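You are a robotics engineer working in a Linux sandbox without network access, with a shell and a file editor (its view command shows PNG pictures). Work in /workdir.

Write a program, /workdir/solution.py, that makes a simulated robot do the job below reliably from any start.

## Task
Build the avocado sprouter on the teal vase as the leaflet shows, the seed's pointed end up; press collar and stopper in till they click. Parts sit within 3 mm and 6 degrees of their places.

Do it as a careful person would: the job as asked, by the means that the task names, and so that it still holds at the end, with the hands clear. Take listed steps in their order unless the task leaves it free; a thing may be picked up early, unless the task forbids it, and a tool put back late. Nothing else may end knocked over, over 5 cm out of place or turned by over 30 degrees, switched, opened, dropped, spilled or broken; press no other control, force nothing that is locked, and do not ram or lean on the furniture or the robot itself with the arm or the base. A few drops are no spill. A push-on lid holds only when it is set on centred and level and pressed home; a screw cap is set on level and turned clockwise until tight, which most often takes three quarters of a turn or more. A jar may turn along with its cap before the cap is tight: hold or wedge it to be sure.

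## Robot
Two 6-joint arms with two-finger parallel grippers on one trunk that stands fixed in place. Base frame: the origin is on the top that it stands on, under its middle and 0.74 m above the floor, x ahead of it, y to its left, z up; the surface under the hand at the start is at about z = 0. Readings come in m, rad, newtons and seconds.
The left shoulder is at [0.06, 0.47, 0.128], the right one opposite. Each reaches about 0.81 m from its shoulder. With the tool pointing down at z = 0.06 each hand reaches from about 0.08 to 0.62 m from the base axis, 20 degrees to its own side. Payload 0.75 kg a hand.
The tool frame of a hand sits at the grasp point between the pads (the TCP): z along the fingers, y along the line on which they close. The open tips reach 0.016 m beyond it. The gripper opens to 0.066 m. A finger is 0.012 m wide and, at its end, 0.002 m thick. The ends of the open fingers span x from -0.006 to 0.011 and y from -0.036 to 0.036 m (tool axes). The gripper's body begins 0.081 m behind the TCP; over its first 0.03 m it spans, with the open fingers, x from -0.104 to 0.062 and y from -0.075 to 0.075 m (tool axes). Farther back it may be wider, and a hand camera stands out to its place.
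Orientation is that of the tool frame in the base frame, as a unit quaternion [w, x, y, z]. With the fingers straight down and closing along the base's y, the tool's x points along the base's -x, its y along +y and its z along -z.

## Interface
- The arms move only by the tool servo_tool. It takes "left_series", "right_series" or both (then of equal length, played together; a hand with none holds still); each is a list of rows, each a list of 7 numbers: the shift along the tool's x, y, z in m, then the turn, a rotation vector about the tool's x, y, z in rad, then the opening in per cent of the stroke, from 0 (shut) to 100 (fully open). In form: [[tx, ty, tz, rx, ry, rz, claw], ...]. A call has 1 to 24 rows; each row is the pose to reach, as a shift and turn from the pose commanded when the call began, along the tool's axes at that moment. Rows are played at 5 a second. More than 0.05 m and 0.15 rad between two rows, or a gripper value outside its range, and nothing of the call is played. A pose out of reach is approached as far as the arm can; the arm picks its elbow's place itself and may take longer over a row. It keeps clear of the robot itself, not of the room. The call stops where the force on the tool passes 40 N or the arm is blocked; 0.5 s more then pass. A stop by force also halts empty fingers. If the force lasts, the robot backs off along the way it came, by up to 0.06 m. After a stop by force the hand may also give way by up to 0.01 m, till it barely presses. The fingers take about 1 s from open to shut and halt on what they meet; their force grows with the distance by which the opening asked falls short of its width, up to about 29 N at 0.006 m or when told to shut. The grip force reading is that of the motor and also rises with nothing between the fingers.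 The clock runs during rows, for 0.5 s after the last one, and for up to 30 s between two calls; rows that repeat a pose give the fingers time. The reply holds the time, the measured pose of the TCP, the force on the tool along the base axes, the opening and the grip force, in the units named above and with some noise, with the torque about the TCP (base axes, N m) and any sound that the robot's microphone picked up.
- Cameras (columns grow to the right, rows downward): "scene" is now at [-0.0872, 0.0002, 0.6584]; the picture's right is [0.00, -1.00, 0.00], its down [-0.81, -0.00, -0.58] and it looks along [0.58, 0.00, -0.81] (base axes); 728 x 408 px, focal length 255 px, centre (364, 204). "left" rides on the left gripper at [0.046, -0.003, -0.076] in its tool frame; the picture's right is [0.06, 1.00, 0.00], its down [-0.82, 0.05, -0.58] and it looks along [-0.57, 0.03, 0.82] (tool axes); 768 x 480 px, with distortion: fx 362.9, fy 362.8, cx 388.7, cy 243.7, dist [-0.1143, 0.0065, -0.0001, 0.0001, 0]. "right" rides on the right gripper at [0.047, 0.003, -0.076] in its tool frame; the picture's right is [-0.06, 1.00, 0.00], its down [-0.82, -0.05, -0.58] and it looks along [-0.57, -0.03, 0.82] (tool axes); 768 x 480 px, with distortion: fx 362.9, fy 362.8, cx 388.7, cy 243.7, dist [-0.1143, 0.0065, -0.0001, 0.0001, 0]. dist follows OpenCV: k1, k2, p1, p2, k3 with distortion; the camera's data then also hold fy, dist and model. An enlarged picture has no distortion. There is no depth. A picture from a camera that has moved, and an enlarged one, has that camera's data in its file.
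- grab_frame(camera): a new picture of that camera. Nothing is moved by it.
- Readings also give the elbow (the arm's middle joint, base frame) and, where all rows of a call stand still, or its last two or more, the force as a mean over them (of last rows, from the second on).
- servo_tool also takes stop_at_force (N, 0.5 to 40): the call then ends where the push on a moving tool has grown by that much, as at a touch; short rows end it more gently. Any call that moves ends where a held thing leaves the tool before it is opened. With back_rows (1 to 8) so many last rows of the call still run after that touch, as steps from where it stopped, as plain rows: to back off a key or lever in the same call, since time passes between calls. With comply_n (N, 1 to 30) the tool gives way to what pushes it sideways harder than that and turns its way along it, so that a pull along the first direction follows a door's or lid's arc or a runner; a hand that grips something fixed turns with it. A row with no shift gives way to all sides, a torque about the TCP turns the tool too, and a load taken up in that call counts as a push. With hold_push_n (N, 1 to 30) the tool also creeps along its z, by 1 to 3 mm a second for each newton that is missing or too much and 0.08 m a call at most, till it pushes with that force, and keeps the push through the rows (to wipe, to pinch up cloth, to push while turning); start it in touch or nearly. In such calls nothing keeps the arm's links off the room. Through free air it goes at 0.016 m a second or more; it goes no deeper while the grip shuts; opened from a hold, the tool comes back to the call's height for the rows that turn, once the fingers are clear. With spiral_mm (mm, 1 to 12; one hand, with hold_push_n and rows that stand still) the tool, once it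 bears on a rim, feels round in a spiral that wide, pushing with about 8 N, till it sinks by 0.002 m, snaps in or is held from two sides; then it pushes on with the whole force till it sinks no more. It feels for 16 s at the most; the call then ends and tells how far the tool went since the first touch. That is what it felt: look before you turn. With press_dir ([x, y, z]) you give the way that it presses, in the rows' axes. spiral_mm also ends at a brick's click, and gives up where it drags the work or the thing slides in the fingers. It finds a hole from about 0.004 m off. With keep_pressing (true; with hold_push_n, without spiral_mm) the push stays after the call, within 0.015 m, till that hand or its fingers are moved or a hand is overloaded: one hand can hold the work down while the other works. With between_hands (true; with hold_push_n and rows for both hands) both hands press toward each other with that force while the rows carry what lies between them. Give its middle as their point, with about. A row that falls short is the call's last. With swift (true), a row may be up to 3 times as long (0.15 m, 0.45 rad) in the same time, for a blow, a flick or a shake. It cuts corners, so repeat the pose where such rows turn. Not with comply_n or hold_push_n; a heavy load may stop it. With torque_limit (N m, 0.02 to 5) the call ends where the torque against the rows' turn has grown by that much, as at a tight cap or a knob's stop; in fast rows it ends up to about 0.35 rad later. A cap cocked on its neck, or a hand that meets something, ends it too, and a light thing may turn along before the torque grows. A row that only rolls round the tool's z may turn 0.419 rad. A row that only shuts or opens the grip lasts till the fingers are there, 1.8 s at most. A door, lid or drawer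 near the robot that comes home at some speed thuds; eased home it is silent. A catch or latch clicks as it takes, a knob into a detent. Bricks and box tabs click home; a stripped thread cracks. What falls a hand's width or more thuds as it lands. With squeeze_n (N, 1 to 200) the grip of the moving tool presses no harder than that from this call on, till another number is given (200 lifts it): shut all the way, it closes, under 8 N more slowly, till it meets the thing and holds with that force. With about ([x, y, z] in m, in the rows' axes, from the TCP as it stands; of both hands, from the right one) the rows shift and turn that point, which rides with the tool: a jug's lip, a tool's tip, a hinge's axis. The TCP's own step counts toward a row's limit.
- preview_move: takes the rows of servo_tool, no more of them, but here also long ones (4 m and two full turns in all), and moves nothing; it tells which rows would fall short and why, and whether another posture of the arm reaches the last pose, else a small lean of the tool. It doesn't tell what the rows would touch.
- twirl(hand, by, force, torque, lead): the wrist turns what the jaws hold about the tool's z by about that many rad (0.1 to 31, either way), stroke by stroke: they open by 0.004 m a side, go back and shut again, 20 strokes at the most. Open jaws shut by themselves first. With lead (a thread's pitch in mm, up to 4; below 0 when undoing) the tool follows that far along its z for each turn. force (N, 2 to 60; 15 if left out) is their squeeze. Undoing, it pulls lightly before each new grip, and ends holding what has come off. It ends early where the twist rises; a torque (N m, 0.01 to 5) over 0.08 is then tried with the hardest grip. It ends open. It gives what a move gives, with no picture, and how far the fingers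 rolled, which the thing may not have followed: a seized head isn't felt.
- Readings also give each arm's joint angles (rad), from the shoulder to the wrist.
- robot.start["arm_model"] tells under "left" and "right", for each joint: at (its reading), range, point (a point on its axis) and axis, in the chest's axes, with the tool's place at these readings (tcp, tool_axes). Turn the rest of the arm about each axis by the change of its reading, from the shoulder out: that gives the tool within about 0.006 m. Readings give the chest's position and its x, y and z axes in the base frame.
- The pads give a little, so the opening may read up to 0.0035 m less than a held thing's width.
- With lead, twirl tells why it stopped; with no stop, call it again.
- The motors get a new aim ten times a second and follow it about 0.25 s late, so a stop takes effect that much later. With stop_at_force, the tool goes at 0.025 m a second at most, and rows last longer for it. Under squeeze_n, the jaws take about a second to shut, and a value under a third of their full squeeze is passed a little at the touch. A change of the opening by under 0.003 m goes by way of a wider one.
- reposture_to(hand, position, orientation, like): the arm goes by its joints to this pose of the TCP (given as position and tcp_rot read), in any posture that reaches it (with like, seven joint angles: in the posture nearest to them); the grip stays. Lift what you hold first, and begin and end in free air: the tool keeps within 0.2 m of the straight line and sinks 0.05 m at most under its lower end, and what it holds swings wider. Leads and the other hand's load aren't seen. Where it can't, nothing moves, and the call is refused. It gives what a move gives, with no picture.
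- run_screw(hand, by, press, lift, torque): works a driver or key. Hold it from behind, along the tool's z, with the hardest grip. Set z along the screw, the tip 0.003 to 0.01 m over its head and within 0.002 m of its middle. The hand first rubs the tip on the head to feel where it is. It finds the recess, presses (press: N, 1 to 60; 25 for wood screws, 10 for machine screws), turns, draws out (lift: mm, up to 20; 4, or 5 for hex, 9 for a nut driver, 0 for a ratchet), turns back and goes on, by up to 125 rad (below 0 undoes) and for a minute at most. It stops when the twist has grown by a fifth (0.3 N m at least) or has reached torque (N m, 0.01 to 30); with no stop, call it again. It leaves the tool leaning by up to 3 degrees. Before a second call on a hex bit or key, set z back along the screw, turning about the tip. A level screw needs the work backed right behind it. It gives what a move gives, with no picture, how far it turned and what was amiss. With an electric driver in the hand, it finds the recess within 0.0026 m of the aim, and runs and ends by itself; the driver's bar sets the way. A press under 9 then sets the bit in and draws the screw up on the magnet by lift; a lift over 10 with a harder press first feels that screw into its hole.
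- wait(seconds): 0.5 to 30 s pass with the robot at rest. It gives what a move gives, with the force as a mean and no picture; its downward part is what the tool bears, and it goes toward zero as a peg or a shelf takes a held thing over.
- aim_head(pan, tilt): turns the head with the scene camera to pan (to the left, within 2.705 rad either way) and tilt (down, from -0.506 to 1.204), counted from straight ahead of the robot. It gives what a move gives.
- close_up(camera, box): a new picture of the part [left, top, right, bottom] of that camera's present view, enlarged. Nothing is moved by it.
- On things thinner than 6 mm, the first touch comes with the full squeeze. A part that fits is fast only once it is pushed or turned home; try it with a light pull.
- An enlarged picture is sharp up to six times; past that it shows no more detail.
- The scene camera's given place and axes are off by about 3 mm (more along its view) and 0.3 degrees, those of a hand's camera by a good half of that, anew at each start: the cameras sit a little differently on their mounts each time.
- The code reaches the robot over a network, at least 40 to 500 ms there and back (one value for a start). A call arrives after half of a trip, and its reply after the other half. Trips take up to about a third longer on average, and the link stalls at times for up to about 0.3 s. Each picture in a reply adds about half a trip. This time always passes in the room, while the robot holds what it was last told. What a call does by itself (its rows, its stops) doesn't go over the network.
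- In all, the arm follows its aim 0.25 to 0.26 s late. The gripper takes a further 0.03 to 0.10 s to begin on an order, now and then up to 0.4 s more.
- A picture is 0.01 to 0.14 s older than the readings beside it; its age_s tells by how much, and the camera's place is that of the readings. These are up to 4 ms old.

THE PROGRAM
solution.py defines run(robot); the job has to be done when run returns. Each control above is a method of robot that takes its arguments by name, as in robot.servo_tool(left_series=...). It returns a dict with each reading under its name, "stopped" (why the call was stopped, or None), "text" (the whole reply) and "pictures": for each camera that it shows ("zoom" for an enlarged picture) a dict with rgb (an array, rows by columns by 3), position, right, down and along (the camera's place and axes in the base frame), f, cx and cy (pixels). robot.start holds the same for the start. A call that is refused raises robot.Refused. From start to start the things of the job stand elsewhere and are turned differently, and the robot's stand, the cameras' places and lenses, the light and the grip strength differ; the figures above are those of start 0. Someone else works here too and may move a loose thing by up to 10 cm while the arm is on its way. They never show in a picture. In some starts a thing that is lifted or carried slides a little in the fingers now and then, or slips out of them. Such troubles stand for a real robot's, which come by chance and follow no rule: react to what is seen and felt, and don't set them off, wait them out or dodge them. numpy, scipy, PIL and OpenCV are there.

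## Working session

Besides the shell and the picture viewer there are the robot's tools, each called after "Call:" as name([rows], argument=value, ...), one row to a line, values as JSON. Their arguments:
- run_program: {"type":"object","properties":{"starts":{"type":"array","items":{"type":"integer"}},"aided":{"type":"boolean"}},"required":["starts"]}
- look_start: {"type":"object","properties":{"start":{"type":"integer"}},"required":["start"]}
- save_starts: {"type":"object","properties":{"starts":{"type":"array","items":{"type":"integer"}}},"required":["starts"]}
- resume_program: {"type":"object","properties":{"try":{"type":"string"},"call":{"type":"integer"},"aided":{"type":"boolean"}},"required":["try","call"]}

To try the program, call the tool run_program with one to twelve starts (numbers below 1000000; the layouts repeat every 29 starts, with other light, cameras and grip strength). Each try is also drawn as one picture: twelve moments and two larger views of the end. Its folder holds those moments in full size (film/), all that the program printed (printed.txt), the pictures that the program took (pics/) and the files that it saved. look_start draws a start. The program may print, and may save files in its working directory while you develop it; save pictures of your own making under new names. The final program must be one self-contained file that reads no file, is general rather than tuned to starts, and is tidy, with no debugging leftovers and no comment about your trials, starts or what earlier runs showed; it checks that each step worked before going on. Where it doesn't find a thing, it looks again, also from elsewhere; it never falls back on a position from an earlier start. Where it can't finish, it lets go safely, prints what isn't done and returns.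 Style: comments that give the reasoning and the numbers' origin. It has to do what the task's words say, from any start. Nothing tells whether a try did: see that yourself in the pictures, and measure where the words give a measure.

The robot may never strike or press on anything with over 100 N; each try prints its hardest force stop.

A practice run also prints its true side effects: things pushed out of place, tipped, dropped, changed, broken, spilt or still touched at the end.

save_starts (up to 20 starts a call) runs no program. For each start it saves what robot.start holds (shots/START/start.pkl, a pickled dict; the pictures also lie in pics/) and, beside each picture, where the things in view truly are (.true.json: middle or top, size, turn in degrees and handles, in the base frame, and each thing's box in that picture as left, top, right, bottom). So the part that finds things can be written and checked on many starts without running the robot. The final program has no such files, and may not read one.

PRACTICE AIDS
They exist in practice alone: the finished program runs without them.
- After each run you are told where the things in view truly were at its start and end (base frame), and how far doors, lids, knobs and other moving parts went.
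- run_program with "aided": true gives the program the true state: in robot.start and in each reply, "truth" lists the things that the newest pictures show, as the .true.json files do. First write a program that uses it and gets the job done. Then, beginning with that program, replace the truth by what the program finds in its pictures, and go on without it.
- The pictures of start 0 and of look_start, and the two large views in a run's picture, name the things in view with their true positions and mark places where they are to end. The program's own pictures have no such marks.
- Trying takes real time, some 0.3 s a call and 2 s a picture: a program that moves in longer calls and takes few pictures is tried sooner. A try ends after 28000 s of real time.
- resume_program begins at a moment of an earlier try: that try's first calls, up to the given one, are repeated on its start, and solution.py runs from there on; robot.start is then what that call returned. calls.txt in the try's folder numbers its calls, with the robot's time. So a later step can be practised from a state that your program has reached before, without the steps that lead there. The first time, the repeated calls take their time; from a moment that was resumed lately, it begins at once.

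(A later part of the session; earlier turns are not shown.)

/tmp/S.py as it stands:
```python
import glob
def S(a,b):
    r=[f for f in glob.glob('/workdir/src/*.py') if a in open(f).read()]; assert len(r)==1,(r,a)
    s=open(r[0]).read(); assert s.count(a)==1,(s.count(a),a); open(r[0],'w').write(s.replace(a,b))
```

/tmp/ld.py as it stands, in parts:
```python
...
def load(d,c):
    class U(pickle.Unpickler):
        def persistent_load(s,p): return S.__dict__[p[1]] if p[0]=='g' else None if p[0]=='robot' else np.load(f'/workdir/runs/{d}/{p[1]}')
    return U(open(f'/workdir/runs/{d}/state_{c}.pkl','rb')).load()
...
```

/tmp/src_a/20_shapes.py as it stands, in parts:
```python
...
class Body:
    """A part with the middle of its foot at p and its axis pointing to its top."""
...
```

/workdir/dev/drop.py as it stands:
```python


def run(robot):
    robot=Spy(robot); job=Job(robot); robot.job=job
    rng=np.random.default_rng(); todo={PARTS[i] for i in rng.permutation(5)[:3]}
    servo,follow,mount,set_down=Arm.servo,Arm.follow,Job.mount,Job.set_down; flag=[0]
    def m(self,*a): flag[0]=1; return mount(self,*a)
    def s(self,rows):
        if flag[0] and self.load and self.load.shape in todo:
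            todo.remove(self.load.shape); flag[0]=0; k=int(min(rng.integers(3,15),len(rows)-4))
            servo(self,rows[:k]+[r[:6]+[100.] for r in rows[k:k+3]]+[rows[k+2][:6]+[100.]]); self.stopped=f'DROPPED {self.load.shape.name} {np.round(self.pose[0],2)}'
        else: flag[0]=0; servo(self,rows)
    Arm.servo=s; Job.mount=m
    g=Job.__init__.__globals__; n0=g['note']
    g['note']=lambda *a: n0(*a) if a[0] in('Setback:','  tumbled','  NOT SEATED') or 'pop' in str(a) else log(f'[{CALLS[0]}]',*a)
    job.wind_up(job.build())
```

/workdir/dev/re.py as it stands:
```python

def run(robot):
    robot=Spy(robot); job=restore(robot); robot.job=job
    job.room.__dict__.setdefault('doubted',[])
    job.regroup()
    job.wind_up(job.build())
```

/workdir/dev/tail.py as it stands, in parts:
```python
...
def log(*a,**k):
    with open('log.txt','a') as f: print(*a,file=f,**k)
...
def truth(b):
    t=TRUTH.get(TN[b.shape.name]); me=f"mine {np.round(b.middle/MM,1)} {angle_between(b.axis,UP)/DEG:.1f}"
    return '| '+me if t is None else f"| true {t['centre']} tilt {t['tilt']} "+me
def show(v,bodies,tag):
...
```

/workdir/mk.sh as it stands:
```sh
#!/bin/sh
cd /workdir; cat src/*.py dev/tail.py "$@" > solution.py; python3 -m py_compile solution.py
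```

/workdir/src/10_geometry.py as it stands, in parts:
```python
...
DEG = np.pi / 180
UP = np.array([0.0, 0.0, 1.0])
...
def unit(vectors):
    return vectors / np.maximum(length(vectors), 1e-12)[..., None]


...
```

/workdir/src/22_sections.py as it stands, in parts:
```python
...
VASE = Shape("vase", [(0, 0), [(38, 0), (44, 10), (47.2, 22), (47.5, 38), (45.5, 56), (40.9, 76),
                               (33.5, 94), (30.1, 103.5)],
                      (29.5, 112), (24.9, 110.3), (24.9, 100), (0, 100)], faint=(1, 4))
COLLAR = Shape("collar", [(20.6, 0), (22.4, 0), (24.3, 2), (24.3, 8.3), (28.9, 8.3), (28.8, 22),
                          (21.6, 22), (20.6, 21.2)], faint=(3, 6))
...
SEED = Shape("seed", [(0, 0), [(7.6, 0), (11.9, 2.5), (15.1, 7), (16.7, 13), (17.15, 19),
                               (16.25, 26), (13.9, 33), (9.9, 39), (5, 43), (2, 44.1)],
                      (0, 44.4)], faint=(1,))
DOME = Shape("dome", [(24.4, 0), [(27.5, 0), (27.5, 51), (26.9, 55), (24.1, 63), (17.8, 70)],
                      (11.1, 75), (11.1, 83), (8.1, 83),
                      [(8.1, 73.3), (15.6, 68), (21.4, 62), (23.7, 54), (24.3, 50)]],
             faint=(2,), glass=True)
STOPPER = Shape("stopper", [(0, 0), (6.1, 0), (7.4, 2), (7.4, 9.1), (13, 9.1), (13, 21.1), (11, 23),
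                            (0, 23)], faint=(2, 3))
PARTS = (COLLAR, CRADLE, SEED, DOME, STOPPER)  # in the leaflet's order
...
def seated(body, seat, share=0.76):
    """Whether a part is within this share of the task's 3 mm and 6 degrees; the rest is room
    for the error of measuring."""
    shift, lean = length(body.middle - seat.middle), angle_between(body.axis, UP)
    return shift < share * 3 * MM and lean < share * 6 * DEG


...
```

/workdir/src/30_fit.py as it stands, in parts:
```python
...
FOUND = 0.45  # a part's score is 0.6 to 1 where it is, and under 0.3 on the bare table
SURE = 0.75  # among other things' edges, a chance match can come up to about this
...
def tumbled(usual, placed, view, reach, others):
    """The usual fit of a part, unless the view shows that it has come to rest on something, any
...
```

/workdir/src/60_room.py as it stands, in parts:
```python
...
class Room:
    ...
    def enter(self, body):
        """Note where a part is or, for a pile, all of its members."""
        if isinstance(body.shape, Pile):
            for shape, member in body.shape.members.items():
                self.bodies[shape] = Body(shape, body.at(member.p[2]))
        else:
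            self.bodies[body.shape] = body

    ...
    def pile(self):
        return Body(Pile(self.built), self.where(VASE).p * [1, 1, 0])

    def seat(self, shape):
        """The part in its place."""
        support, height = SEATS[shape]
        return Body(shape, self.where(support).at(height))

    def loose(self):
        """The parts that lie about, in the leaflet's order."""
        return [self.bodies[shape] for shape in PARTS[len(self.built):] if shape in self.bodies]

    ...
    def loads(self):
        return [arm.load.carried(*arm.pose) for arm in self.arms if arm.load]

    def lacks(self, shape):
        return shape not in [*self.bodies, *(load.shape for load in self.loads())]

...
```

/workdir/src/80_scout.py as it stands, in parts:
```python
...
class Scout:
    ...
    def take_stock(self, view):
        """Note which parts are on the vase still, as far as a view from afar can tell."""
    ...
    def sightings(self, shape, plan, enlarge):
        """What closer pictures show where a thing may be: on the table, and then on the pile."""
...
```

```bash
cd /workdir; F='^     q\|nudge\|confirm\|route\|lower'; grep -v "$F" runs/075_start12/log.txt | cut -c1-150 | head -40; echo ...; grep  "perched\|stock\|found dome" runs/075_start12/log.txt | cut -c1-120; echo ...; grep -v "$F" runs/075_start12/log.txt | awk '/^\[651/{f=1} f' | cut -c1-150 | head -50; ls runs/075_start12/*.jpg | sed 's#.*/##' | head -4;  ls runs/075_start12/dbg_6[6-9]*.jpg | sed 's#.*/##' | tr '\n' ' '
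```

```text
tray 0.067
  spot vase 0.54
    vase [0.75]
    vase [0.54]
  spot vase 0.0
  found vase [0.02 0.   1.  ] | mine [291.8  60.5  56. ] 1.4
      refit 0.69 0.77
  stock seed 0.51 [-4.2  0.1  0.7] | mine [286.2  60.6 145.6] 89.2
      refit 0.36 0.5
  stock cradle 0.47 [ 3.7 -0.2  0. ] | mine [294.1  60.3 126.2] 1.0
  spot stopper 0.75
    stopper [0.94, 0.6, 0.43, 0.46, 0.46, 0.44]
  found stopper [ 0. -0.  1.] | mine [ 116.4 -214.8   11.5] 0.2
  spot seed 0.0
      refit 0.63 0.76
    any way [0.62, 0.62, 0.65, 0.69] 0.6
  perched? seed 0.71
  found seed [-0.06 -0.12  0.99] | mine [291.9  57.9 145.1] 7.7
  spot dome 0.01
  spot dome 0.88
    dome [0.1, 0.08, 0.23, 0.16, 0.12, 0.21]
    any way [0.28, 0.35, 0.36, 0.36] 0.45
  spot dome 0.19
    dome [0.19, 0.16, 0.32, 0.24, 0.21, 0.23]
    any way [0.27, 0.33, 0.34, 0.44] 0.53
  spot dome 0.14
    dome [0.13, 0.04, 0.16, 0.12, 0.14, 0.21]
    any way [0.16, 0.19, 0.25, 0.31] 0.38
  spot dome 0.92
    dome [0.24, 0.1, 0.26, 0.14, 0.24, 0.11]
    any way [0.2, 0.2, 0.34, 0.37] 0.46
  spot dome 0.92
    dome [0.11, 0.07, 0.25, 0.13, 0.18, 0.17]
    any way [0.29, 0.3, 0.32, 0.33] 0.23
  spot dome 0.45
    dome [0.21, 0.19, 0.08, 0.06, 0.07, 0.06]
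    any way [0.37, 0.38, 0.41, 0.43] 0.38
  spot dome 0.39
    dome [0.26, 0.26, 0.64, 0.52, 0.63, 0.64]
    any way [0.52, 0.53, 0.53, 0.56] 0.54
...
  stock seed 0.51 [-4.2  0.1  0.7] | mine [286.2  60.6 145.6] 89.2
  stock cradle 0.47 [ 3.7 -0.2  0. ] | mine [294.1  60.3 126.2] 1.0
  perched? seed 0.71
  found dome [-1.    0.04 -0.03] | mine [ 435.1 -131.1   27.6] 91.7
  stock cradle 0.48 [ 3.7 -0.2 -0. ] | mine [294.   60.3 126.2] 0.7
  perched? seed 0.75
  found dome [ 0.97 -0.06  0.25] | mine [300.8 184.7  49.9] 75.4
  stock cradle 0.48 [ 3.7 -0.2  0. ] | mine [294.1  60.3 126.2] 0.8
  perched? seed 0.74
  found dome [-1.    0.05 -0.03] | mine [ 434.1 -149.9   27.6] 91.7
  stock cradle 0.48 [ 3.7 -0.2  0.1] | mine [294.   60.3 126.3] 0.8
  perched? seed 0.75
  found dome [-0.97  0.    0.22] | mine [ 276.8 -156.2   43.4] 77.2
  stock cradle 0.47 [ 3.7 -0.2  0.1] | mine [294.   60.3 126.3] 0.9
  perched? seed 0.75
  found dome [-1.    0.05 -0.03] | mine [ 435.3 -135.8   27.6] 91.7
  stock cradle 0.47 [ 3.7 -0.2  0.1] | mine [294.   60.3 126.3] 0.8
  perched? seed 0.7
  found dome [ 0.98 -0.   -0.22] | mine [ 276.4 -166.5   42. ] 102.6
  stock cradle 0.48 [ 3.7 -0.2  0.1] | mine [294.   60.3 126.3] 0.9
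  perched? seed 0.74
  found dome [0.99 0.01 0.11] | mine [ 171.4 -160.    51.4] 83.9
  stock cradle 0.47 [ 3.7 -0.2  0.1] | mine [294.1  60.3 126.3] 1.0
  perched? seed 0.64
  found dome [ 0.98  0.   -0.22] | mine [ 274.2 -145.2   33.9] 102.6
  stock cradle 0.47 [ 3.7 -0.2  0.2] | mine [294.   60.3 126.4] 0.9
  perched? seed 0.78
  found dome [-1.    0.03 -0.06] | mine [174.1 -91.4  32.5] 93.5
  stock cradle 0.46 [4.  0.5 0.8] | mine [294.2  60.9 127. ] 85.5
  stock collar 0.96 [2.7 0.6 0.9] | mine [292.9  61.  115.4] 0.9
  found dome [-1.    0.04  0.  ] | mine [203.2 -16.6  27.5] 89.9
...
[651] Setback: the dome is no longer where it was
tray 0.067
  spot vase 0.54
    vase [0.61]
    vase [0.48]
  spot vase 0.0
  found vase [ 0.03 -0.    1.  ] | mine [291.8  60.5  56. ] 1.4
      refit 0.35 0.51
  stock cradle 0.47 [ 3.7 -0.2  0.2] | mine [294.   60.3 126.4] 0.9
  spot stopper 0.75
    stopper [0.96, 0.6, 0.42, 0.47, 0.46, 0.45]
  found stopper [ 0. -0.  1.] | mine [ 116.5 -214.8   11.4] 0.2
  spot seed 0.0
      refit 0.68 0.76
  perched? seed 0.78
  found seed [-0.06 -0.12  0.99] | mine [292.  58. 145.] 7.5
  spot dome 0.01
  spot dome 0.61
    dome [0.12, 0.07, 0.22, 0.31, 0.27, 0.46]
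    any way [0.27, 0.28, 0.33, 0.33] 0.4
  spot dome 0.11
    dome [0.13, 0.12, 0.19, 0.18, 0.34, 0.23]
    any way [0.34, 0.34, 0.44, 0.45] 0.54
  spot dome 0.08
    dome [0.11, 0.06, 0.11, 0.12, 0.18, 0.13]
    any way [0.16, 0.16, 0.18, 0.31] 0.38
  found dome [-1.    0.03 -0.06] | mine [174.1 -91.4  32.5] 93.5
  direct 1.28
[670] seed left 1.28 pitch 11 [0.29  0.061 0.123]
learn left 0.95 20 moved [-0. -0. -0.] [-0.    0.    0.01] rms 0.23 0.68
      refit 0.33 0.7
  seat cradle [294.5  61.9  -0.1] 0.7 [-0.  -0.4 -0.1] 0.75 | mine [294.4  60.4 126. ] 0.0
      refit 0.22 0.75
  set [-2.5 -3.5  1.2] [  0.7 -57.2] 0.79 | mine [291.8  56.9 145.9] 86.3
[675]   NOT SEATED seed
  standoff [-0.2 -1.1  0.9] [ 0.01 -1.    0.07] 0.79 | mine [291.8  56.9 145.9] 86.3
  direct 8.6
[676] seed right 3.84 pitch -50 [0.18 0.14 0.  ]
learn right 0.92 24 moved [-0.  -0.   0.1] [0.03 0.03 0.03] rms 0.27 0.68
      refit 0.71 0.77
  seat cradle [294.2  60.4  -0.5] 0.71 [-0.3  0.1 -0.1] 0.79 | mine [293.6  60.6 125.7] 0.0
      refit 0.39 0.72
  set [-4.8 -0.8  0.7] [-13.5   4.4] 0.9 | mine [288.9  59.8 145. ] 14.4
[682]   NOT SEATED seed
  standoff [-2.9  2.9 -0.9] [-0.24  0.08  0.97] 0.9 | mine [288.9  59.8 145. ] 14.4
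  direct 1.33
[684] seed left 1.33 pitch 24 [0.294 0.061 0.122]
learn left 0.88 7 moved [ 0. -0.  0.] [-0.   -0.01 -0.01] rms 0.44 0.68
      refit 0.5 0.52
  seat cradle [293.5  61.3  -0. ] 0.5 [ 0.3  0.  -0. ] 0.22 | mine [293.9  61.3 126.2] 0.0
dbg_379_find.jpg
dbg_380_find.jpg
dbg_381_find.jpg
dbg_386_find.jpg
dbg_660_find.jpg dbg_665_find.jpg dbg_667_find.jpg dbg_669_find.jpg dbg_675_seat.jpg dbg_675_set.jpg dbg_682_seat.jpg dbg_682_set.jpg dbg_689_seat.jpg dbg_689_set.jpg dbg_698_find.jpg dbg_699_find.jpg 
```

```bash
cd /workdir && python3 - <<'E'
exec(open('/tmp/S.py').read())
S('''            if body.score > 0.7 * FOUND and seated(body, room.seat(body.shape), 2.5):
                return
''','''            if body.shape is SEED:  # too round to tell its lean from there
                body = Body(SEED, body.middle - SEED.height / 2 * UP, UP, body.score)
            if body.score > 0.7 * FOUND and seated(body, room.seat(body.shape), 3):
                return
''')
S('''        return tumbled(best, partial(resting''','''        if best.score < 0.7 * FOUND or shape not in PARTS:
            return best
        return tumbled(best, partial(resting''')
S("if usual.score > SURE or usual.shape not in PARTS:","if usual.score > SURE:")
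S('''    def lacks(self, shape):
        return shape not in [*self.bodies, *(load.shape for load in self.loads())]
''','''    def lacks(self, shape):
        """Whether a thing is not found yet, or so faintly that a better match may turn up."""
        return (shape not in [*self.bodies, *(load.shape for load in self.loads())]
                or any(body.shape is shape and body.score < 0.9 * SURE for body in self.loose()))
''')
S('''            credit, best = FOUND, None
            for body, view in self.sightings(shape, plan, enlarge):
                show(view, [body], "find")  # DEBUG
                if room.credit(body) > credit:
                    credit, best = room.credit(body), (body, view)
                if credit > SURE:
                    break
            if best:
                log("  found", shape.name, np.round(best[0].axis, 2), truth(best[0]))  # DEBUG
                room.enter(best[0])
                if shape is VASE:
                    room.enter(room.pile())
                    self.take_stock(best[1])
''','''            best, proof = room.bodies.pop(shape, Body(shape, 0 * UP)), None
            for body, view in self.sightings(shape, plan, enlarge):
                show(view, [body], "find")  # DEBUG
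                if room.credit(body) > room.credit(best):
                    best, proof = body, view
                if best.score > SURE:
                    break
            if room.credit(best) > FOUND:
                log("  found", shape.name, np.round(best.axis, 2), round(best.score, 2), truth(best))  # DEBUG
                room.enter(best)
                if shape is VASE:
                    room.enter(room.pile())
                    self.take_stock(proof)
''')
E
grep -n "lacks" src/*.py; sed -i 's/    job.wind_up(job.build())/    Job.__init__.__globals__["ATTEMPTS"]=7\n    job.wind_up(job.build())/' dev/re.py; ./mk.sh dev/re.py
```

```text
src/60_room.py:118:    def lacks(self, shape):
src/80_scout.py:156:        for shape in filter(room.lacks, (VASE, CRADLE, STOPPER, SEED, DOME, COLLAR)):
src/80_scout.py:195:                if able and any(map(room.lacks, (VASE, *PARTS))):
```

Call:
resume_program(try="073_start12", call=370)

```text
start 12: the program ran to its end; ended at 920 s after 97 calls; force stops 0; side effects: none; picture: runs/076_start12/film.png
truly, at the start (base frame, m): sprouting vase middle [0.297, 0.06, 0.056], turned 36.0 degrees; seed cradle middle [0.177, 0.006, 0.01], turned 160.0 degrees; avocado seed middle [0.256, -0.259, 0.027], turned -116.0 degrees; glass dome middle [0.255, -0.083, 0.047], turned 131.0 degrees; cork collar middle [0.165, -0.087, 0.016], turned 173.0 degrees; vent stopper middle [0.119, -0.216, 0.012], turned 90.0 degrees; sprouter leaflet middle [0.502, 0.065, 0.133], turned -93.0 degrees; sprouter parts tray middle [0.222, -0.17, 0.007], turned -90.0 degrees
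truly, at the end (base frame, m): sprouting vase middle [0.297, 0.06, 0.056], turned 36.0 degrees; seed cradle middle [0.296, 0.06, 0.126], turned 178.0 degrees; avocado seed middle [0.296, 0.06, 0.145], turned -78.0 degrees; glass dome middle [0.295, 0.059, 0.167], turned 162.0 degrees; cork collar middle [0.297, 0.06, 0.115], turned 31.0 degrees; vent stopper middle [0.295, 0.059, 0.211], turned 150.0 degrees
[381]   tumbled dome 0.48 0.89 [-0.26 -0.29  0.92] | mine [280.1  44.4 167.5] 22.7
[382] dome left 0.58 pitch -3 [0.29  0.06  0.126]
[391]   tumbled dome 0.45 0.8 [-0.26 -0.3   0.92] | mine [279.5  44.6 169.1] 23.1
[391]   NOT SEATED dome
[420] stopper right 1.8 pitch 25 [0.293 0.062 0.199]
[460]    heard snap stopped None
The sprouter is built.
```

```bash
cd /workdir && echo "073_start26 209" > dev/resume.txt
```

```text
(no output)
```

Call:
resume_program(try="073_start26", call=209)

```text
start 26: the program ran to its end; ended at 822 s after 219 calls; force stops 0; side effects: none; picture: runs/077_start26/film.png
truly, at the start (base frame, m): sprouting vase middle [0.291, 0.147, 0.056], turned -89.0 degrees; seed cradle middle [0.354, 0.033, 0.01], turned -140.0 degrees; avocado seed middle [0.177, -0.077, 0.022], turned 93.0 degrees; glass dome middle [0.258, 0.031, 0.042], turned 139.0 degrees; cork collar middle [0.447, -0.126, 0.011], turned 179.0 degrees; vent stopper middle [0.331, -0.192, 0.017], turned -119.0 degrees; sprouter parts tray middle [0.322, -0.17, 0.007], turned -90.0 degrees; sprouter leaflet middle [0.602, 0.028, 0.133], turned -92.0 degrees
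truly, at the end (base frame, m): sprouting vase middle [0.291, 0.147, 0.056], turned -89.0 degrees; seed cradle middle [0.291, 0.147, 0.126], turned -120.0 degrees; avocado seed middle [0.291, 0.146, 0.145], turned 140.0 degrees; glass dome middle [0.292, 0.148, 0.167], turned 139.0 degrees; cork collar middle [0.291, 0.147, 0.115], turned -53.0 degrees; vent stopper middle [0.292, 0.148, 0.211], turned -55.0 degrees
[220]   tumbled cradle 0.41 0.91 [-0.  0.  1.] | mine [301.  130.9 133.3] 0.2
[224] cradle left 0.69 pitch 10 [0.285 0.145 0.117]
[233]   tumbled cradle 0.34 0.91 [0. 0. 1.] | mine [299.8 129.9 134.6] 0.3
[233]   NOT SEATED cradle
[260] seed left 0.72 pitch 18 [0.289 0.146 0.123]
[301] dome left 0.35 pitch 10 [0.289 0.146 0.125]
[344] stopper right 2.05 pitch 2 [ 0.14 -0.08  0.  ]
[375] stopper left 0.72 pitch 17 [0.289 0.147 0.199]
[417] press
[425]    heard snap stopped None
The sprouter is built.
```

```bash
cd /workdir; F='^     q\|confirm\|route\|lower'; grep -v "$F" runs/073_start2/log.txt | grep -B14 -A12 'did not close' | cut -c1-200; echo =====; grep -v "$F" runs/073_start21/log.txt | grep -B14 -A16 'did not close' | cut -c1-200; echo ====;  grep -v '^     q' runs/073_start0/log.txt | grep -B32 -A14 '^\[131' | cut -c1-120 | grep -i 'cradle\|refit'; echo ====;  grep -v '^     q' runs/073_start14/log.txt | grep -B32 -A42 '^\[285' | cut -c1-120 | grep -i 'dome\|refit\|standoff'
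```

```text
[89]    heard snap stopped None
    nudge [ 0.   0.  -1.4] err [-0.4  0.3 -1.2] want [ 0.   0.   4.9 -0.  -5.7] got [  0.4  -0.4  10.1   1.3 -12.5] F [ 3.4 11.7  1.9]
      refit 0.7 0.72
  seat vase [208.3  75.4  -0.4] 0.7 [-0. -0. -0.] 0.7 | mine [208.3  75.5  55.6] 0.0
      refit 0.83 0.82
  set [-0.  -0.   0.4] [0.1 0.5] 0.83 | mine [208.3  75.5 114.5] 0.5
  direct 0.81
[96] cradle left 0.81 pitch 10 [0.208 0.075 0.116]
learn left 0.9 24 moved [-0.1 -0.1  0. ] [-0.01  0.01  0.01] rms 0.29 0.29
    cradle [0.9, 0.32, 0.27, 0.26, 0.34, 0.32, 0.9]
  standoff [ 0.1 -0.4  0.3] [-0.  0.  1.] 0.9 | mine [188.2 -34.5   9.2] 0.1
  arrive [-0.7  0.8 -0.3]
    nudge [ 0.4 -0.5  0.1] err [ 0.3 -0.7 -0.2] want [ 0.   0.   0.   1.5 -2.7] got [ 0.5  0.1  0.7  1.  -7.5] F [ 0.9 -3.4  1.2]
  width 0.0003
[111] Setback: the fingers did not close on the cradle
tray 0.069
  spot vase 0.46
    vase [0.88]
    vase [0.53]
  found vase [0.02 0.01 1.  ] | mine [207.1  75.1  56.1] 1.1
      refit 0.92 0.92
      refit 0.26 0.47
  perched? cradle 0.57
  spot cradle 0.74
    cradle [0.93, 0.49, 0.36, 0.38, 0.37, 0.36]
  found cradle [ 0.01 -0.    1.  ] | mine [281.9 -62.9   9.1] 0.3
  spot stopper 0.73
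=====
      refit 0.22 0.45
  perched? stopper 0.32
  spot stopper 0.73
    stopper [0.55, 0.9, 0.34, 0.37, 0.51, 0.37]
  found stopper [ 0.01 -0.   -1.  ] | mine [ 303.9 -219.8   16.4] 179.6
  direct inf
[355] stopper right 11.84 pitch 55 [0.134 0.01  0.013]
learn right 0.0 0 
    stopper [0.39, 0.98, 0.38, 0.45, 0.39, 0.41, 0.99]
  standoff [-0.4 -0.1 -0. ] [-0.  0. -1.] 0.99 | mine [ 303.5 -219.9   16.4] 179.7
  arrive [ 2.3 -0.3  2.8]
    nudge [-1.8  0.2 -2.1] err [-0.2  0.2  0.3] want [  0.    0.   14.2  14.2 -11.4] got [ -0.8  -0.6  16.9  19.3 -11.3] F [ 5.  -1.8  1.7]
    nudge [-0.2 -0.1 -0.6] err [-0.1  0.1  0.5] want [ 0.   0.   2.5  1.7 -2.9] got [ 0.2  0.1  0.8  0.3 -0. ] F [3.5 0.1 1.3]
  width 0.004
[371] Setback: the fingers did not close on the stopper
tray 0.07
  spot vase 0.52
    vase [0.68]
    vase [0.5]
  found vase [ 0.01 -0.01  1.  ] | mine [287.5  51.3  55.8] 0.8
      refit 0.62 0.77
      refit 0.21 0.42
  perched? stopper 0.31
  spot stopper 0.73
    stopper [0.42, 0.87, 0.47, 0.29, 0.39, 0.28]
  found stopper [ 0.01  0.2  -0.98] | mine [ 282.  -185.7   16.5] 168.5
  direct inf
[382] stopper right 11.18 pitch -39 [ 0.146 -0.01   0.013]
learn right 0.95 10 moved [-0.   0.   0.1] [ 0.   -0.02 -0.  ] rms 0.26 0.31
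    stopper [0.5, 0.92, 0.36, 0.28, 0.36, 0.38, 0.92]
  standoff [-1.6  0.9  1.4] [ 0.    0.2  -0.98] 0.92 | mine [ 280.4 -184.9   18. ] 168.2
====
      refit 0.93 0.95
      refit 0.25 0.31
  perched? cradle 0.23
  spot cradle 0.79
    cradle [0.88, 0.4, 0.3, 0.44, 0.4, 0.4]
  found cradle [ 0. -0.  1.] | mine [ 450.6 -150.2    9.2] 0.2
  confirm cradle zoom_on 0.83
[125] cradle right 1.19 pitch 25 [0.33  0.071 0.117]
  confirm cradle look_at 0.12
      refit 0.11 0.1
[131] Setback: the cradle is no longer where it was
      refit 0.92 0.96
      refit 0.27 0.39
  perched? cradle 0.29
  spot cradle 0.76
    cradle [0.87, 0.38, 0.35, 0.44, 0.4, 0.35]
  found cradle [ 0. -0.  1.] | mine [ 468.7 -192.7    9.2] 0.2
====
[265] Setback: the left arm was stopped: DROPPED dome [0.33 0.05 0.26]
      refit 0.94 0.94
      refit 0.21 0.3
  perched? dome 0.21
  spot dome 0.83
    dome [0.21, 0.2, 0.31, 0.28, 0.27, 0.42]
  spot dome 0.05
    dome [0.21, 0.2, 0.24, 0.27, 0.25, 0.24]
  spot dome 0.0
  spot dome 0.97
    dome [0.16, 0.19, 0.45, 0.26, 0.45, 0.45]
  found dome [ 0.9  -0.44  0.05] | mine [173.8  33.2  27. ] 87.1
  confirm dome zoom_on 0.35
      refit 0.29 0.26
[285] Setback: the dome is no longer where it was
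      refit 0.94 0.95
      refit 0.21 0.3
  perched? dome 0.19
  spot dome 0.83
    dome [0.25, 0.19, 0.28, 0.29, 0.23, 0.41]
  spot dome 0.05
    dome [0.21, 0.17, 0.26, 0.26, 0.25, 0.24]
  spot dome 0.0
  spot dome 0.97
    dome [0.17, 0.21, 0.28, 0.45, 0.44, 0.43]
[300]   tumbled dome 0.45 0.65 [ 0.93 -0.11 -0.35] | mine [173.7  31.7  28.6] 110.5
  found dome [ 0.93 -0.11 -0.35] | mine [173.7  31.7  28.6] 110.5
  confirm dome zoom_on 0.74
[302] dome right 4.56 pitch -49 [0.14 0.   0.  ]
  confirm dome zoom_on 0.71
    dome [0.19, 0.18, 0.18, 0.14, 0.16, 0.4, 0.61]
  standoff [ 0.2 -0.5  0.1] [ 0.93 -0.11 -0.35] 0.61 | mine [173.9  31.2  28.7] 110.3
```

```bash
cd /workdir && python3 - <<'E'
exec(open('/tmp/S.py').read())
S('''        if shape is STOPPER:  # it can also rest aslant, on the edges of its plug and its cap
            sides = np.r_[sides, unit(sides + np.tan(38 * DEG) * UP)]
''','''        if shape in SLANTS:
            sides = np.r_[sides, unit(sides + np.tan(SLANTS[shape]) * UP)]
''')
S('''CLICKING = (COLLAR, STOPPER)
''','''CLICKING = (COLLAR, STOPPER)
# Two parts can also lie aslant: the stopper on the edges of plug and cap, the dome on its shoulder.
SLANTS = {STOPPER: 38 * DEG, DOME: -20 * DEG}
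''')
E
sed -i 's/    job.wind_up(job.build())/    g["ATTEMPTS"]=10\n    job.wind_up(job.build())/' dev/drop.py; ./mk.sh dev/drop.py; cp -r src dev/src_v3
```

```text
(no output)
```

Call:
run_program(starts=[1,5,8,11,17,19,23,28])

```text
start 1: the program ran to its end; ended at 1534 s after 744 calls; force stops 0; side effects: none; picture: runs/078_start1/film.png
truly, at the start (base frame, m): sprouting vase middle [0.326, 0.101, 0.056], turned -81.0 degrees; seed cradle middle [0.053, -0.306, 0.01], turned 24.0 degrees; avocado seed middle [0.348, -0.016, 0.022], turned -75.0 degrees; glass dome middle [0.242, -0.289, 0.047], turned 102.0 degrees; cork collar middle [0.239, -0.134, 0.016], turned 167.0 degrees; vent stopper middle [0.411, -0.236, 0.012], turned 45.0 degrees; sprouter parts tray middle [0.272, -0.22, 0.007], turned -90.0 degrees; sprouter leaflet middle [0.55, -0.024, 0.133], turned -89.0 degrees
truly, at the end (base frame, m): sprouting vase middle [0.327, 0.102, 0.056], turned -83.0 degrees; seed cradle middle [0.328, 0.101, 0.126], turned -29.0 degrees; avocado seed middle [0.328, 0.101, 0.145], turned -52.0 degrees; glass dome middle [0.327, 0.101, 0.167], turned 148.0 degrees; cork collar middle [0.327, 0.102, 0.115], turned -179.0 degrees; vent stopper middle [0.157, 0.001, 0.013], turned -91.0 degrees; sprouter parts tray middle [0.272, -0.22, 0.007], turned -90.0 degrees
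[155] Setback: the left arm was stopped: DROPPED cradle [0.28 0.03 0.2 ]
[204] Setback: the cradle is no longer where it was
[274] Setback: the left arm was stopped: DROPPED seed [0.34 0.09 0.19]
[296]   NOT SEATED seed
[490] Setback: the left arm was stopped: DROPPED stopper [0.3  0.03 0.28]
Not done: the stopper is not in its place; last setback: the left arm was stopped: DROPPED stopper [0.3  0.03 0.28]

start 5: the program ran to its end; ended at 1072 s after 503 calls; force stops 0; side effects: none; picture: runs/078_start5/film.png
truly, at the start (base frame, m): sprouting vase middle [0.273, 0.091, 0.056], turned -99.0 degrees; seed cradle middle [0.418, -0.031, 0.011], turned 35.0 degrees; avocado seed middle [0.324, -0.34, 0.022], turned 133.0 degrees; glass dome middle [0.193, -0.059, 0.042], turned 44.0 degrees; cork collar middle [0.356, -0.118, 0.016], turned -90.0 degrees; vent stopper middle [0.266, -0.129, 0.017], turned -37.0 degrees; sprouter parts tray middle [0.322, -0.17, 0.007], turned -90.0 degrees; sprouter leaflet middle [0.597, 0.022, 0.133], turned -84.0 degrees
truly, at the end (base frame, m): sprouting vase middle [0.273, 0.091, 0.056], turned -99.0 degrees; seed cradle middle [0.273, 0.091, 0.126], turned 56.0 degrees; avocado seed middle [0.273, 0.093, 0.145], turned 118.0 degrees; glass dome middle [0.273, 0.091, 0.167], turned 60.0 degrees; cork collar middle [0.273, 0.091, 0.115], turned -83.0 degrees; vent stopper middle [0.273, 0.091, 0.211], turned 96.0 degrees
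[77] Setback: the right arm was stopped: DROPPED collar [0.33 0.01 0.17]
[91]   tumbled collar 0.74 0.9 [-0.   -0.21  0.98] | mine [354.5 -72.6  18.2] 12.2
[102]   tumbled collar 0.71 0.88 [-0.   -0.21  0.98] | mine [353.4 -72.7  20.9] 12.3
[160] Setback: the right arm was stopped: DROPPED cradle [0.34 0.04 0.19]
[311] Setback: the stopper is no longer where it was
[376] Setback: the left arm was stopped: DROPPED stopper [0.26 0.05 0.27]
The sprouter is built.

start 8: the program ran to its end; ended at 1265 s after 593 calls; force stops 0; side effects: none; picture: runs/078_start8/film.png
truly, at the start (base frame, m): sprouting vase middle [0.307, 0.086, 0.056], turned 20.0 degrees; seed cradle middle [0.174, -0.227, 0.01], turned 148.0 degrees; avocado seed middle [0.309, -0.307, 0.022], turned 51.0 degrees; glass dome middle [0.291, -0.241, 0.047], turned 90.0 degrees; cork collar middle [0.361, -0.154, 0.016], turned 130.0 degrees; vent stopper middle [0.172, -0.128, 0.012], turned 29.0 degrees; sprouter parts tray middle [0.322, -0.17, 0.007], turned -90.0 degrees; sprouter leaflet middle [0.582, -0.107, 0.133], turned -97.0 degrees
truly, at the end (base frame, m): sprouting vase middle [0.307, 0.086, 0.056], turned 20.0 degrees; seed cradle middle [0.306, 0.086, 0.126], turned -168.0 degrees; avocado seed middle [0.307, 0.086, 0.145], turned -62.0 degrees; glass dome middle [0.307, 0.086, 0.167], turned 148.0 degrees; cork collar middle [0.307, 0.086, 0.115], turned 121.0 degrees; vent stopper middle [0.307, 0.086, 0.211], turned -98.0 degrees
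[15]   tumbled seed 0.74 0.96 [ 0.79 -0.59 -0.18] | mine [ 316.4 -315.     7.4] 100.4
[74] Setback: the right arm was stopped: DROPPED collar [ 0.31 -0.08  0.17]
[204] Setback: the right arm was stopped: DROPPED seed [ 0.38 -0.16  0.19]
[215]   tumbled seed 0.48 0.65 [-0.41 -0.79 -0.45] | mine [ 342.5 -267.9   16.4] 117.0
[449] Setback: the left arm was stopped: stopped in row 13 (left hand): the held thing left the tool; the commanded pose is now the measured one
[496] Setback: the left arm was stopped: DROPPED stopper [ 0.26 -0.02  0.28]
The sprouter is built.

start 11: the program ran to its end; ended at 1303 s after 667 calls; force stops 0; side effects: none; picture: runs/078_start11/film.png
truly, at the start (base frame, m): sprouting vase middle [0.135, 0.087, 0.056], turned -7.0 degrees; seed cradle middle [0.25, -0.247, 0.015], turned -123.0 degrees; avocado seed middle [0.217, -0.165, 0.027], turned -170.0 degrees; glass dome middle [0.088, -0.18, 0.042], turned 56.0 degrees; cork collar middle [0.32, 0.063, 0.011], turned 155.0 degrees; vent stopper middle [0.367, -0.248, 0.012], turned -120.0 degrees; sprouter leaflet middle [0.492, 0.054, 0.133], turned -95.0 degrees; sprouter parts tray middle [0.222, -0.17, 0.007], turned -90.0 degrees
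truly, at the end (base frame, m): sprouting vase middle [0.135, 0.087, 0.056], turned -7.0 degrees; seed cradle middle [0.135, 0.088, 0.126], turned -77.0 degrees; avocado seed middle [0.135, 0.087, 0.145], turned 135.0 degrees; glass dome middle [0.134, 0.089, 0.167], turned 71.0 degrees; cork collar middle [0.135, 0.087, 0.115], turned 140.0 degrees; vent stopper middle [0.429, -0.159, 0.013], turned 30.0 degrees
[13]   tumbled stopper 0.74 0.93 [-0.01  0.01  1.  ] | mine [ 368.1 -249.4   23.4] 0.6
[15]   tumbled dome 0.72 0.89 [-0.01  0.01  1.  ] | mine [  87.  -180.7   54.1] 0.8
[123] Setback: the right arm was stopped: DROPPED cradle [ 0.25 -0.06  0.19]
[198] Setback: the right arm was stopped: DROPPED seed [0.14 0.09 0.18]
[210]   tumbled seed 0.59 0.94 [-0.82 -0.56  0.1 ] | mine [227.3  -4.9  19.5] 84.0
[222]   tumbled seed 0.74 0.98 [-0.8  -0.6  -0.08] | mine [229.3  -5.6  15.5] 94.6
[343] Setback: the right arm was stopped: DROPPED stopper [ 0.32 -0.14  0.15]
[373] Setback: no hold serves for the next part where it is
[403] Setback: no hold serves for the next part where it is
[431] Setback: no hold serves for the next part where it is
[477] Setback: the stopper was not found
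[523] Setback: the stopper was not found
[550] Setback: no hold serves for the next part where it is
[595] Setback: the stopper was not found
[640] Setback: the stopper was not found
[667] Setback: no hold serves for the next part where it is
Not done: the stopper is not in its place; last setback: no hold serves for the next part where it is

start 17: the program ran to its end; ended at 1047 s after 582 calls; force stops 0; side effects: none; picture: runs/078_start17/film.png
truly, at the start (base frame, m): sprouting vase middle [0.306, 0.083, 0.056], turned -33.0 degrees; seed cradle middle [0.098, -0.246, 0.01], turned 176.0 degrees; avocado seed middle [0.209, -0.135, 0.022], turned 94.0 degrees; glass dome middle [0.342, -0.251, 0.047], turned 78.0 degrees; cork collar middle [0.344, -0.09, 0.016], turned 124.0 degrees; vent stopper middle [0.264, -0.329, 0.012], turned 28.0 degrees; sprouter parts tray middle [0.322, -0.17, 0.007], turned -90.0 degrees; sprouter leaflet middle [0.587, -0.038, 0.133], turned -97.0 degrees
truly, at the end (base frame, m): sprouting vase middle [0.37, 0.145, 0.056], turned -32.0 degrees; seed cradle middle [0.37, 0.145, 0.126], turned -128.0 degrees; avocado seed middle [0.369, 0.145, 0.145], turned 123.0 degrees; glass dome middle [0.369, 0.145, 0.167], turned 139.0 degrees; cork collar middle [0.37, 0.145, 0.115], turned 107.0 degrees; vent stopper middle [0.369, 0.145, 0.211], turned -163.0 degrees
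[54] Setback: the vase is no longer where it was
[88] Setback: the left arm was stopped: DROPPED collar [0.33 0.04 0.18]
[204] Setback: the left arm was stopped: DROPPED cradle [0.24 0.03 0.18]
[214]   tumbled cradle 0.49 0.9 [-0.04  0.41  0.91] | mine [226.4 -33.1  11.5] 24.1
[228]   tumbled cradle 0.38 0.96 [-0.04  0.4   0.92] | mine [224.5 -33.8  16.1] 23.8
[444] Setback: the left arm was stopped: DROPPED stopper [ 0.22 -0.04  0.2 ]
The sprouter is built.

start 19: the program ran to its end; ended at 1302 s after 609 calls; force stops 0; side effects: none; picture: runs/078_start19/film.png
truly, at the start (base frame, m): sprouting vase middle [0.208, 0.058, 0.056], turned -178.0 degrees; seed cradle middle [0.3, -0.342, 0.01], turned -123.0 degrees; avocado seed middle [0.394, -0.308, 0.022], turned 164.0 degrees; glass dome middle [0.376, 0.127, 0.042], turned 157.0 degrees; cork collar middle [0.277, -0.099, 0.016], turned -167.0 degrees; vent stopper middle [0.159, -0.335, 0.012], turned -10.0 degrees; sprouter leaflet middle [0.533, -0.086, 0.133], turned -91.0 degrees; sprouter parts tray middle [0.272, -0.17, 0.007], turned -90.0 degrees
truly, at the end (base frame, m): sprouting vase middle [0.208, 0.057, 0.056], turned -178.0 degrees; seed cradle middle [0.208, 0.058, 0.126], turned -79.0 degrees; avocado seed middle [0.208, 0.059, 0.145], turned -150.0 degrees; glass dome middle [0.208, 0.059, 0.167], turned -3.0 degrees; cork collar middle [0.208, 0.057, 0.115], turned 67.0 degrees; vent stopper middle [0.208, 0.059, 0.211], turned -18.0 degrees
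[74] Setback: the right arm was stopped: DROPPED collar [0.22 0.05 0.16]
[89]   tumbled collar 0.42 0.62 [ 0.    0.24 -0.97] | mine [243.6 -61.7  21.9] 166.2
[108]   tumbled collar 0.46 0.7 [-0.    0.24 -0.97] | mine [243.  -61.5  23. ] 166.2
[377] Setback: the left arm was stopped: DROPPED dome [0.32 0.1  0.28]
[548] Setback: the left arm was stopped: DROPPED stopper [0.27 0.03 0.27]
[604]    heard snap, pop stopped None
The sprouter is built.

start 23: the program ran to its end; ended at 1006 s after 489 calls; force stops 0; side effects: none; picture: runs/078_start23/film.png
truly, at the start (base frame, m): sprouting vase middle [0.289, 0.14, 0.056], turned 104.0 degrees; seed cradle middle [0.299, 0.039, 0.01], turned 77.0 degrees; avocado seed middle [0.348, -0.097, 0.027], turned -27.0 degrees; glass dome middle [0.375, -0.248, 0.047], turned -64.0 degrees; cork collar middle [0.24, -0.343, 0.011], turned -137.0 degrees; vent stopper middle [0.18, -0.121, 0.012], turned -94.0 degrees; sprouter leaflet middle [0.593, 0.105, 0.133], turned -97.0 degrees; sprouter parts tray middle [0.322, -0.17, 0.007], turned -90.0 degrees
truly, at the end (base frame, m): sprouting vase middle [0.289, 0.14, 0.056], turned 104.0 degrees; seed cradle middle [0.289, 0.14, 0.126], turned 62.0 degrees; avocado seed middle [0.289, 0.139, 0.145], turned 104.0 degrees; glass dome middle [0.289, 0.14, 0.167], turned -34.0 degrees; cork collar middle [0.289, 0.14, 0.115], turned -77.0 degrees; vent stopper middle [0.216, -0.054, 0.013], turned 121.0 degrees
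[13]   tumbled cradle 0.74 0.96 [-0.   -0.01  1.  ] | mine [306.4  42.8  -5.5] 0.4
[15]   tumbled seed 0.62 0.98 [ 0.92 -0.2  -0.33] | mine [354.5 -93.8  13.1] 109.5
[16]   tumbled dome 0.65 0.86 [-0.01 -0.    1.  ] | mine [ 379.7 -244.2   34.5] 0.3
[17]   tumbled collar 0.74 0.95 [-0. -0.  1.] | mine [ 245.8 -340.2   -3.7] 0.1
[54] Setback: no hold serves for the next part where it is
[200] Setback: the left arm was stopped: DROPPED seed [0.3  0.09 0.21]
[335] Setback: the left arm was stopped: DROPPED dome [0.17 0.01 0.25]
[410] Setback: the left arm was stopped: DROPPED stopper [0.28 0.09 0.27]
[421] Setback: no hold serves for the next part where it is
[430] Setback: no hold serves for the next part where it is
[439] Setback: no hold serves for the next part where it is
[448] Setback: no hold serves for the next part where it is
[457] Setback: no hold serves for the next part where it is
[465] Setback: no hold serves for the next part where it is
[473] Setback: no hold serves for the next part where it is
[481] Setback: no hold serves for the next part where it is
[489] Setback: no hold serves for the next part where it is
Not done: the stopper is not in its place; last setback: no hold serves for the next part where it is

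start 28: the program ran to its end; ended at 921 s after 505 calls; force stops 0; side effects: none; picture: runs/078_start28/film.png
truly, at the start (base frame, m): sprouting vase middle [0.338, 0.076, 0.056], turned 73.0 degrees; seed cradle middle [0.123, -0.123, 0.01], turned -22.0 degrees; avocado seed middle [0.238, 0.117, 0.022], turned -48.0 degrees; glass dome middle [0.294, -0.183, 0.047], turned 75.0 degrees; cork collar middle [0.189, 0.034, 0.011], turned 155.0 degrees; vent stopper middle [0.085, -0.242, 0.012], turned -100.0 degrees; sprouter parts tray middle [0.272, -0.17, 0.007], turned -90.0 degrees; sprouter leaflet middle [0.543, -0.019, 0.133], turned -91.0 degrees
truly, at the end (base frame, m): sprouting vase middle [0.338, 0.076, 0.056], turned 73.0 degrees; seed cradle middle [0.338, 0.077, 0.126], turned -34.0 degrees; avocado seed middle [0.337, 0.077, 0.145], turned -77.0 degrees; glass dome middle [0.338, 0.078, 0.167], turned 29.0 degrees; cork collar middle [0.338, 0.076, 0.115], turned 167.0 degrees; vent stopper middle [0.338, 0.078, 0.211], turned -84.0 degrees
[64] Setback: the collar is no longer where it was
[157] Setback: the left arm was stopped: DROPPED cradle [ 0.2  -0.04  0.19]
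[234] Setback: the left arm was stopped: DROPPED seed [0.28 0.09 0.19]
[346] Setback: the left arm was stopped: DROPPED dome [0.32 0.07 0.26]
The sprouter is built.
```

```bash
cd /workdir; grep -n "drift" src/*.py; F='^     q\|nudge\|confirm\|route\|lower\|refit\|learn\|arrive'; grep -v "$F" runs/078_start1/log.txt | awk '/DROPPED stopper/{f=1} f' | cut -c1-130 | grep -v 'vase\|^tray\|direct' | head -48; echo ====; grep -v "$F" runs/078_start11/log.txt | awk '/DROPPED stopper/{f=1} f' | cut -c1-130 | grep -v 'vase\|^tray' | head -24; echo ====; grep -v "$F" runs/078_start23/log.txt | awk '/DROPPED stopper/{f=1} f' | cut -c1-130 | grep -v 'vase\|^tray' | head -8; ls runs/078_start1/dbg_[5]*.jpg runs/078_start11/dbg_3[5-7]*.jpg runs/078_start23/dbg_42*.jpg | sed 's#runs/078_start##' | tr '\n' ' '
```

```text
src/50_calib.py:79:    def drift(self, place):
src/50_calib.py:118:        changes[:, :3] += np.cross(changes[:, 3:], focus - pivot) - self.drift(focus)
src/80_scout.py:248:            place += self.calibration.drift(place)
[490] Setback: the left arm was stopped: DROPPED stopper [0.3  0.03 0.28]
  stock dome 0.88 [-0.2 -0.5 -0.7] | mine [330.1 100.7 166.3] 0.5
  spot stopper 0.76
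    stopper [0.61, 0.96, 0.52, 0.5, 0.54, 0.56]
  found stopper [ 0.01 -0.   -1.  ] 0.96 | mine [391.   -5.7  11.5] 179.6
[501] stopper right 11.52 pitch -42 [ 0.166 -0.01   0.013]
    stopper [0.27, 0.98, 0.36, 0.38, 0.4, 0.35, 0.98]
  standoff [ 0.4 -0.3  0.1] [ 0.    0.01 -1.  ] 0.98 | mine [391.4  -6.   11.5] 179.7
  width 0.0243
  load [ 0.2  0.3 -0.1] [0.  0.2 0. ] 0.95 0.0243 | mine [392.   -5.9  24.6] 179.5
  load [-0.6 -0.   1.3] [-0.3 -0.1 -0.3] 0.64 0.0243 | mine [158.7   2.1  34.4] 90.1
[534] stopper right 5.3 pitch -27 [ 0.12 -0.06  0.  ]
    stopper [0.18, 0.2, 0.27, 0.22, 0.24, 0.91, 0.91]
  standoff [0.6 0.1 0.2] [-0.5   0.87  0.  ] 0.91 | mine [158.9  -0.5  12.6] 89.9
  width 0.0241
  load [ 1.4  0.3 -0.8] [-0.6 -0.2  1. ] 0.97 0.0241 | mine [160.2  -1.8  34.3] 88.9
  load [-0.1  0.1  0. ] [ 0.   0.1 -0.1] 0.96 0.0241 | mine [159.7  -0.1  32.6] 90.2
[568] stopper right 4.16 pitch -42 [ 0.12 -0.06  0.  ]
    stopper [0.27, 0.3, 0.33, 0.99, 0.99, 0.99, 0.99]
  standoff [-0.7  0.2 -0.1] [ 1.   -0.01  0.  ] 0.99 | mine [159.2   0.1  12.6] 90.0
  width 0.0245
  load [ 0.   0.3 -0.2] [ 0. -0. -0.] 0.95 0.0245 | mine [158.7  -0.8  30.5] 90.3
  load [-0.1  0.   0.1] [-0.   0.1  0. ] 0.93 0.0245 | mine [160.5   1.2  35.6] 89.9
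[605] stopper right 4.19 pitch -42 [ 0.12 -0.06  0.  ]
    stopper [0.27, 0.26, 0.31, 1.0, 1.0, 1.0, 1.0]
  standoff [-0.  -0.1  0.3] [ 1.   -0.02  0.  ] 1.0 | mine [160.1  -0.   12.5] 90.0
  width 0.0245
  load [ 0.3  0.2 -0. ] [ 0.2 -0.1 -0.2] 0.97 0.0245 | mine [159.1   1.8  33.3] 90.1
  load [-0.1 -0.   0.1] [ 0.   0.1 -0. ] 0.94 0.0245 | mine [160.1  -0.5  34.5] 90.0
[637] stopper right 4.18 pitch -42 [ 0.12 -0.06  0.  ]
    stopper [0.31, 0.23, 0.33, 1.0, 1.0, 1.0, 1.0]
  standoff [ 0.2 -0.3  0.1] [ 1.   -0.01  0.  ] 1.0 | mine [158.9  -2.1  12.4] 89.9
  width 0.0246
  load [ 0.3  0.2 -0.2] [-0. -0.  0.] 0.97 0.0246 | mine [158.2  -2.4  31. ] 90.1
  load [-0.1  0.   0.2] [-0.   0.1  0. ] 0.94 0.0246 | mine [160.1   0.1  39.9] 89.9
[664] stopper right 4.18 pitch -42 [ 0.12 -0.06  0.  ]
    stopper [0.32, 0.24, 0.34, 1.0, 1.0, 1.0, 1.0]
  standoff [ 0.1 -0.1  0.3] [ 1.   -0.02 -0.  ] 1.0 | mine [160.3  -0.6  12.6] 90.0
  width 0.0245
  load [0.  0.2 0.1] [-0.2  0.   0.2] 0.97 0.0245 | mine [159.3  -0.   33.6] 90.5
  load [-0.1  0.   0.2] [-0.   0.1  0. ] 0.94 0.0245 | mine [159.5   1.   39. ] 89.7
[692] stopper right 4.16 pitch -42 [ 0.24 -0.02  0.  ]
    stopper [0.32, 0.23, 0.34, 1.0, 1.0, 1.0, 1.0]
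  standoff [-0.1 -0.3 -0.1] [ 1.   -0.01 -0.  ] 1.0 | mine [160.4  -1.   12.3] 90.0
  width 0.0244
  load [ 0.2  0.2 -0.2] [ 0. -0. -0.] 0.95 0.0244 | mine [159.8  -1.2  31.2] 90.0
  load [-0.1 -0.   0.1] [-0.   0.1  0. ] 0.95 0.0244 | mine [160.5   0.5  41.1] 89.7
[718] stopper right 4.12 pitch -42 [ 0.24 -0.02  0.  ]
====
[343] Setback: the right arm was stopped: DROPPED stopper [ 0.32 -0.14  0.15]
  stock dome 0.91 [1.1 2.4 0.1] | mine [136.6  88.  167.1] 0.3
  spot stopper 0.09
    stopper [0.36, 0.31, 0.37, 0.59, 0.36, 0.59]
    any way [0.41, 0.41, 0.47, 0.48] 0.48
  spot stopper 0.0
    any way [0.45, 0.49, 0.5, 0.56] 0.27
  perched? stopper 0.25
  found stopper [-0.21 -0.98  0.07] 0.59 | mine [ 429.6 -161.7   13. ] 85.8
  spot stopper 0.06
    stopper [0.19, 0.2, 0.24, 0.26, 0.35, 0.35]
    any way [0.45, 0.51, 0.55, 0.76] 0.32
  spot stopper 0.0
    any way [0.0, 0.0, 0.0, 0.0] 0.0
  perched? stopper 0.0
  found stopper [-0.21 -0.98  0.07] 0.59 | mine [ 429.6 -161.7   13. ] 85.8
  spot stopper 0.0
    any way [0.0, 0.0, 0.0, 0.0] 0.0
  perched? stopper 0.0
  found stopper [-0.21 -0.98  0.07] 0.59 | mine [ 429.6 -161.7   13. ] 85.8
  spot stopper 0.35
    stopper [0.37, 0.35, 0.76, 0.38, 0.76, 0.34]
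  found stopper [ 0.49 -0.87  0.  ] 0.76 | mine [ 430.8 -161.    12.9] 89.8
  direct inf
====
[410] Setback: the left arm was stopped: DROPPED stopper [0.28 0.09 0.27]
  stock dome 0.87 [ 0.8  0.6 -0.2] | mine [289.1 140.6 166.8] 0.8
  spot stopper 0.71
    stopper [0.27, 0.3, 0.42, 0.97, 0.97, 0.97]
  found stopper [0.85 0.52 0.01] 0.97 | mine [216.9 -54.3  12.9] 89.6
  direct inf
[421] Setback: no hold serves for the next part where it is
  stock dome 0.85 [ 0.8  0.4 -0.2] | mine [289.  140.6 166.8] 0.8
1/dbg_500_find.jpg 1/dbg_510_standoff.jpg 1/dbg_518_load.jpg 1/dbg_526_load.jpg 1/dbg_544_standoff.jpg 1/dbg_553_load.jpg 1/dbg_561_load.jpg 1/dbg_577_standoff.jpg 1/dbg_587_load.jpg 1/dbg_594_load.jpg 11/dbg_352_find.jpg 11/dbg_353_find.jpg 11/dbg_354_find.jpg 11/dbg_359_find.jpg 11/dbg_361_find.jpg 11/dbg_366_find.jpg 11/dbg_371_find.jpg 23/dbg_420_find.jpg 23/dbg_428_find.jpg 23/dbg_429_find.jpg 
```

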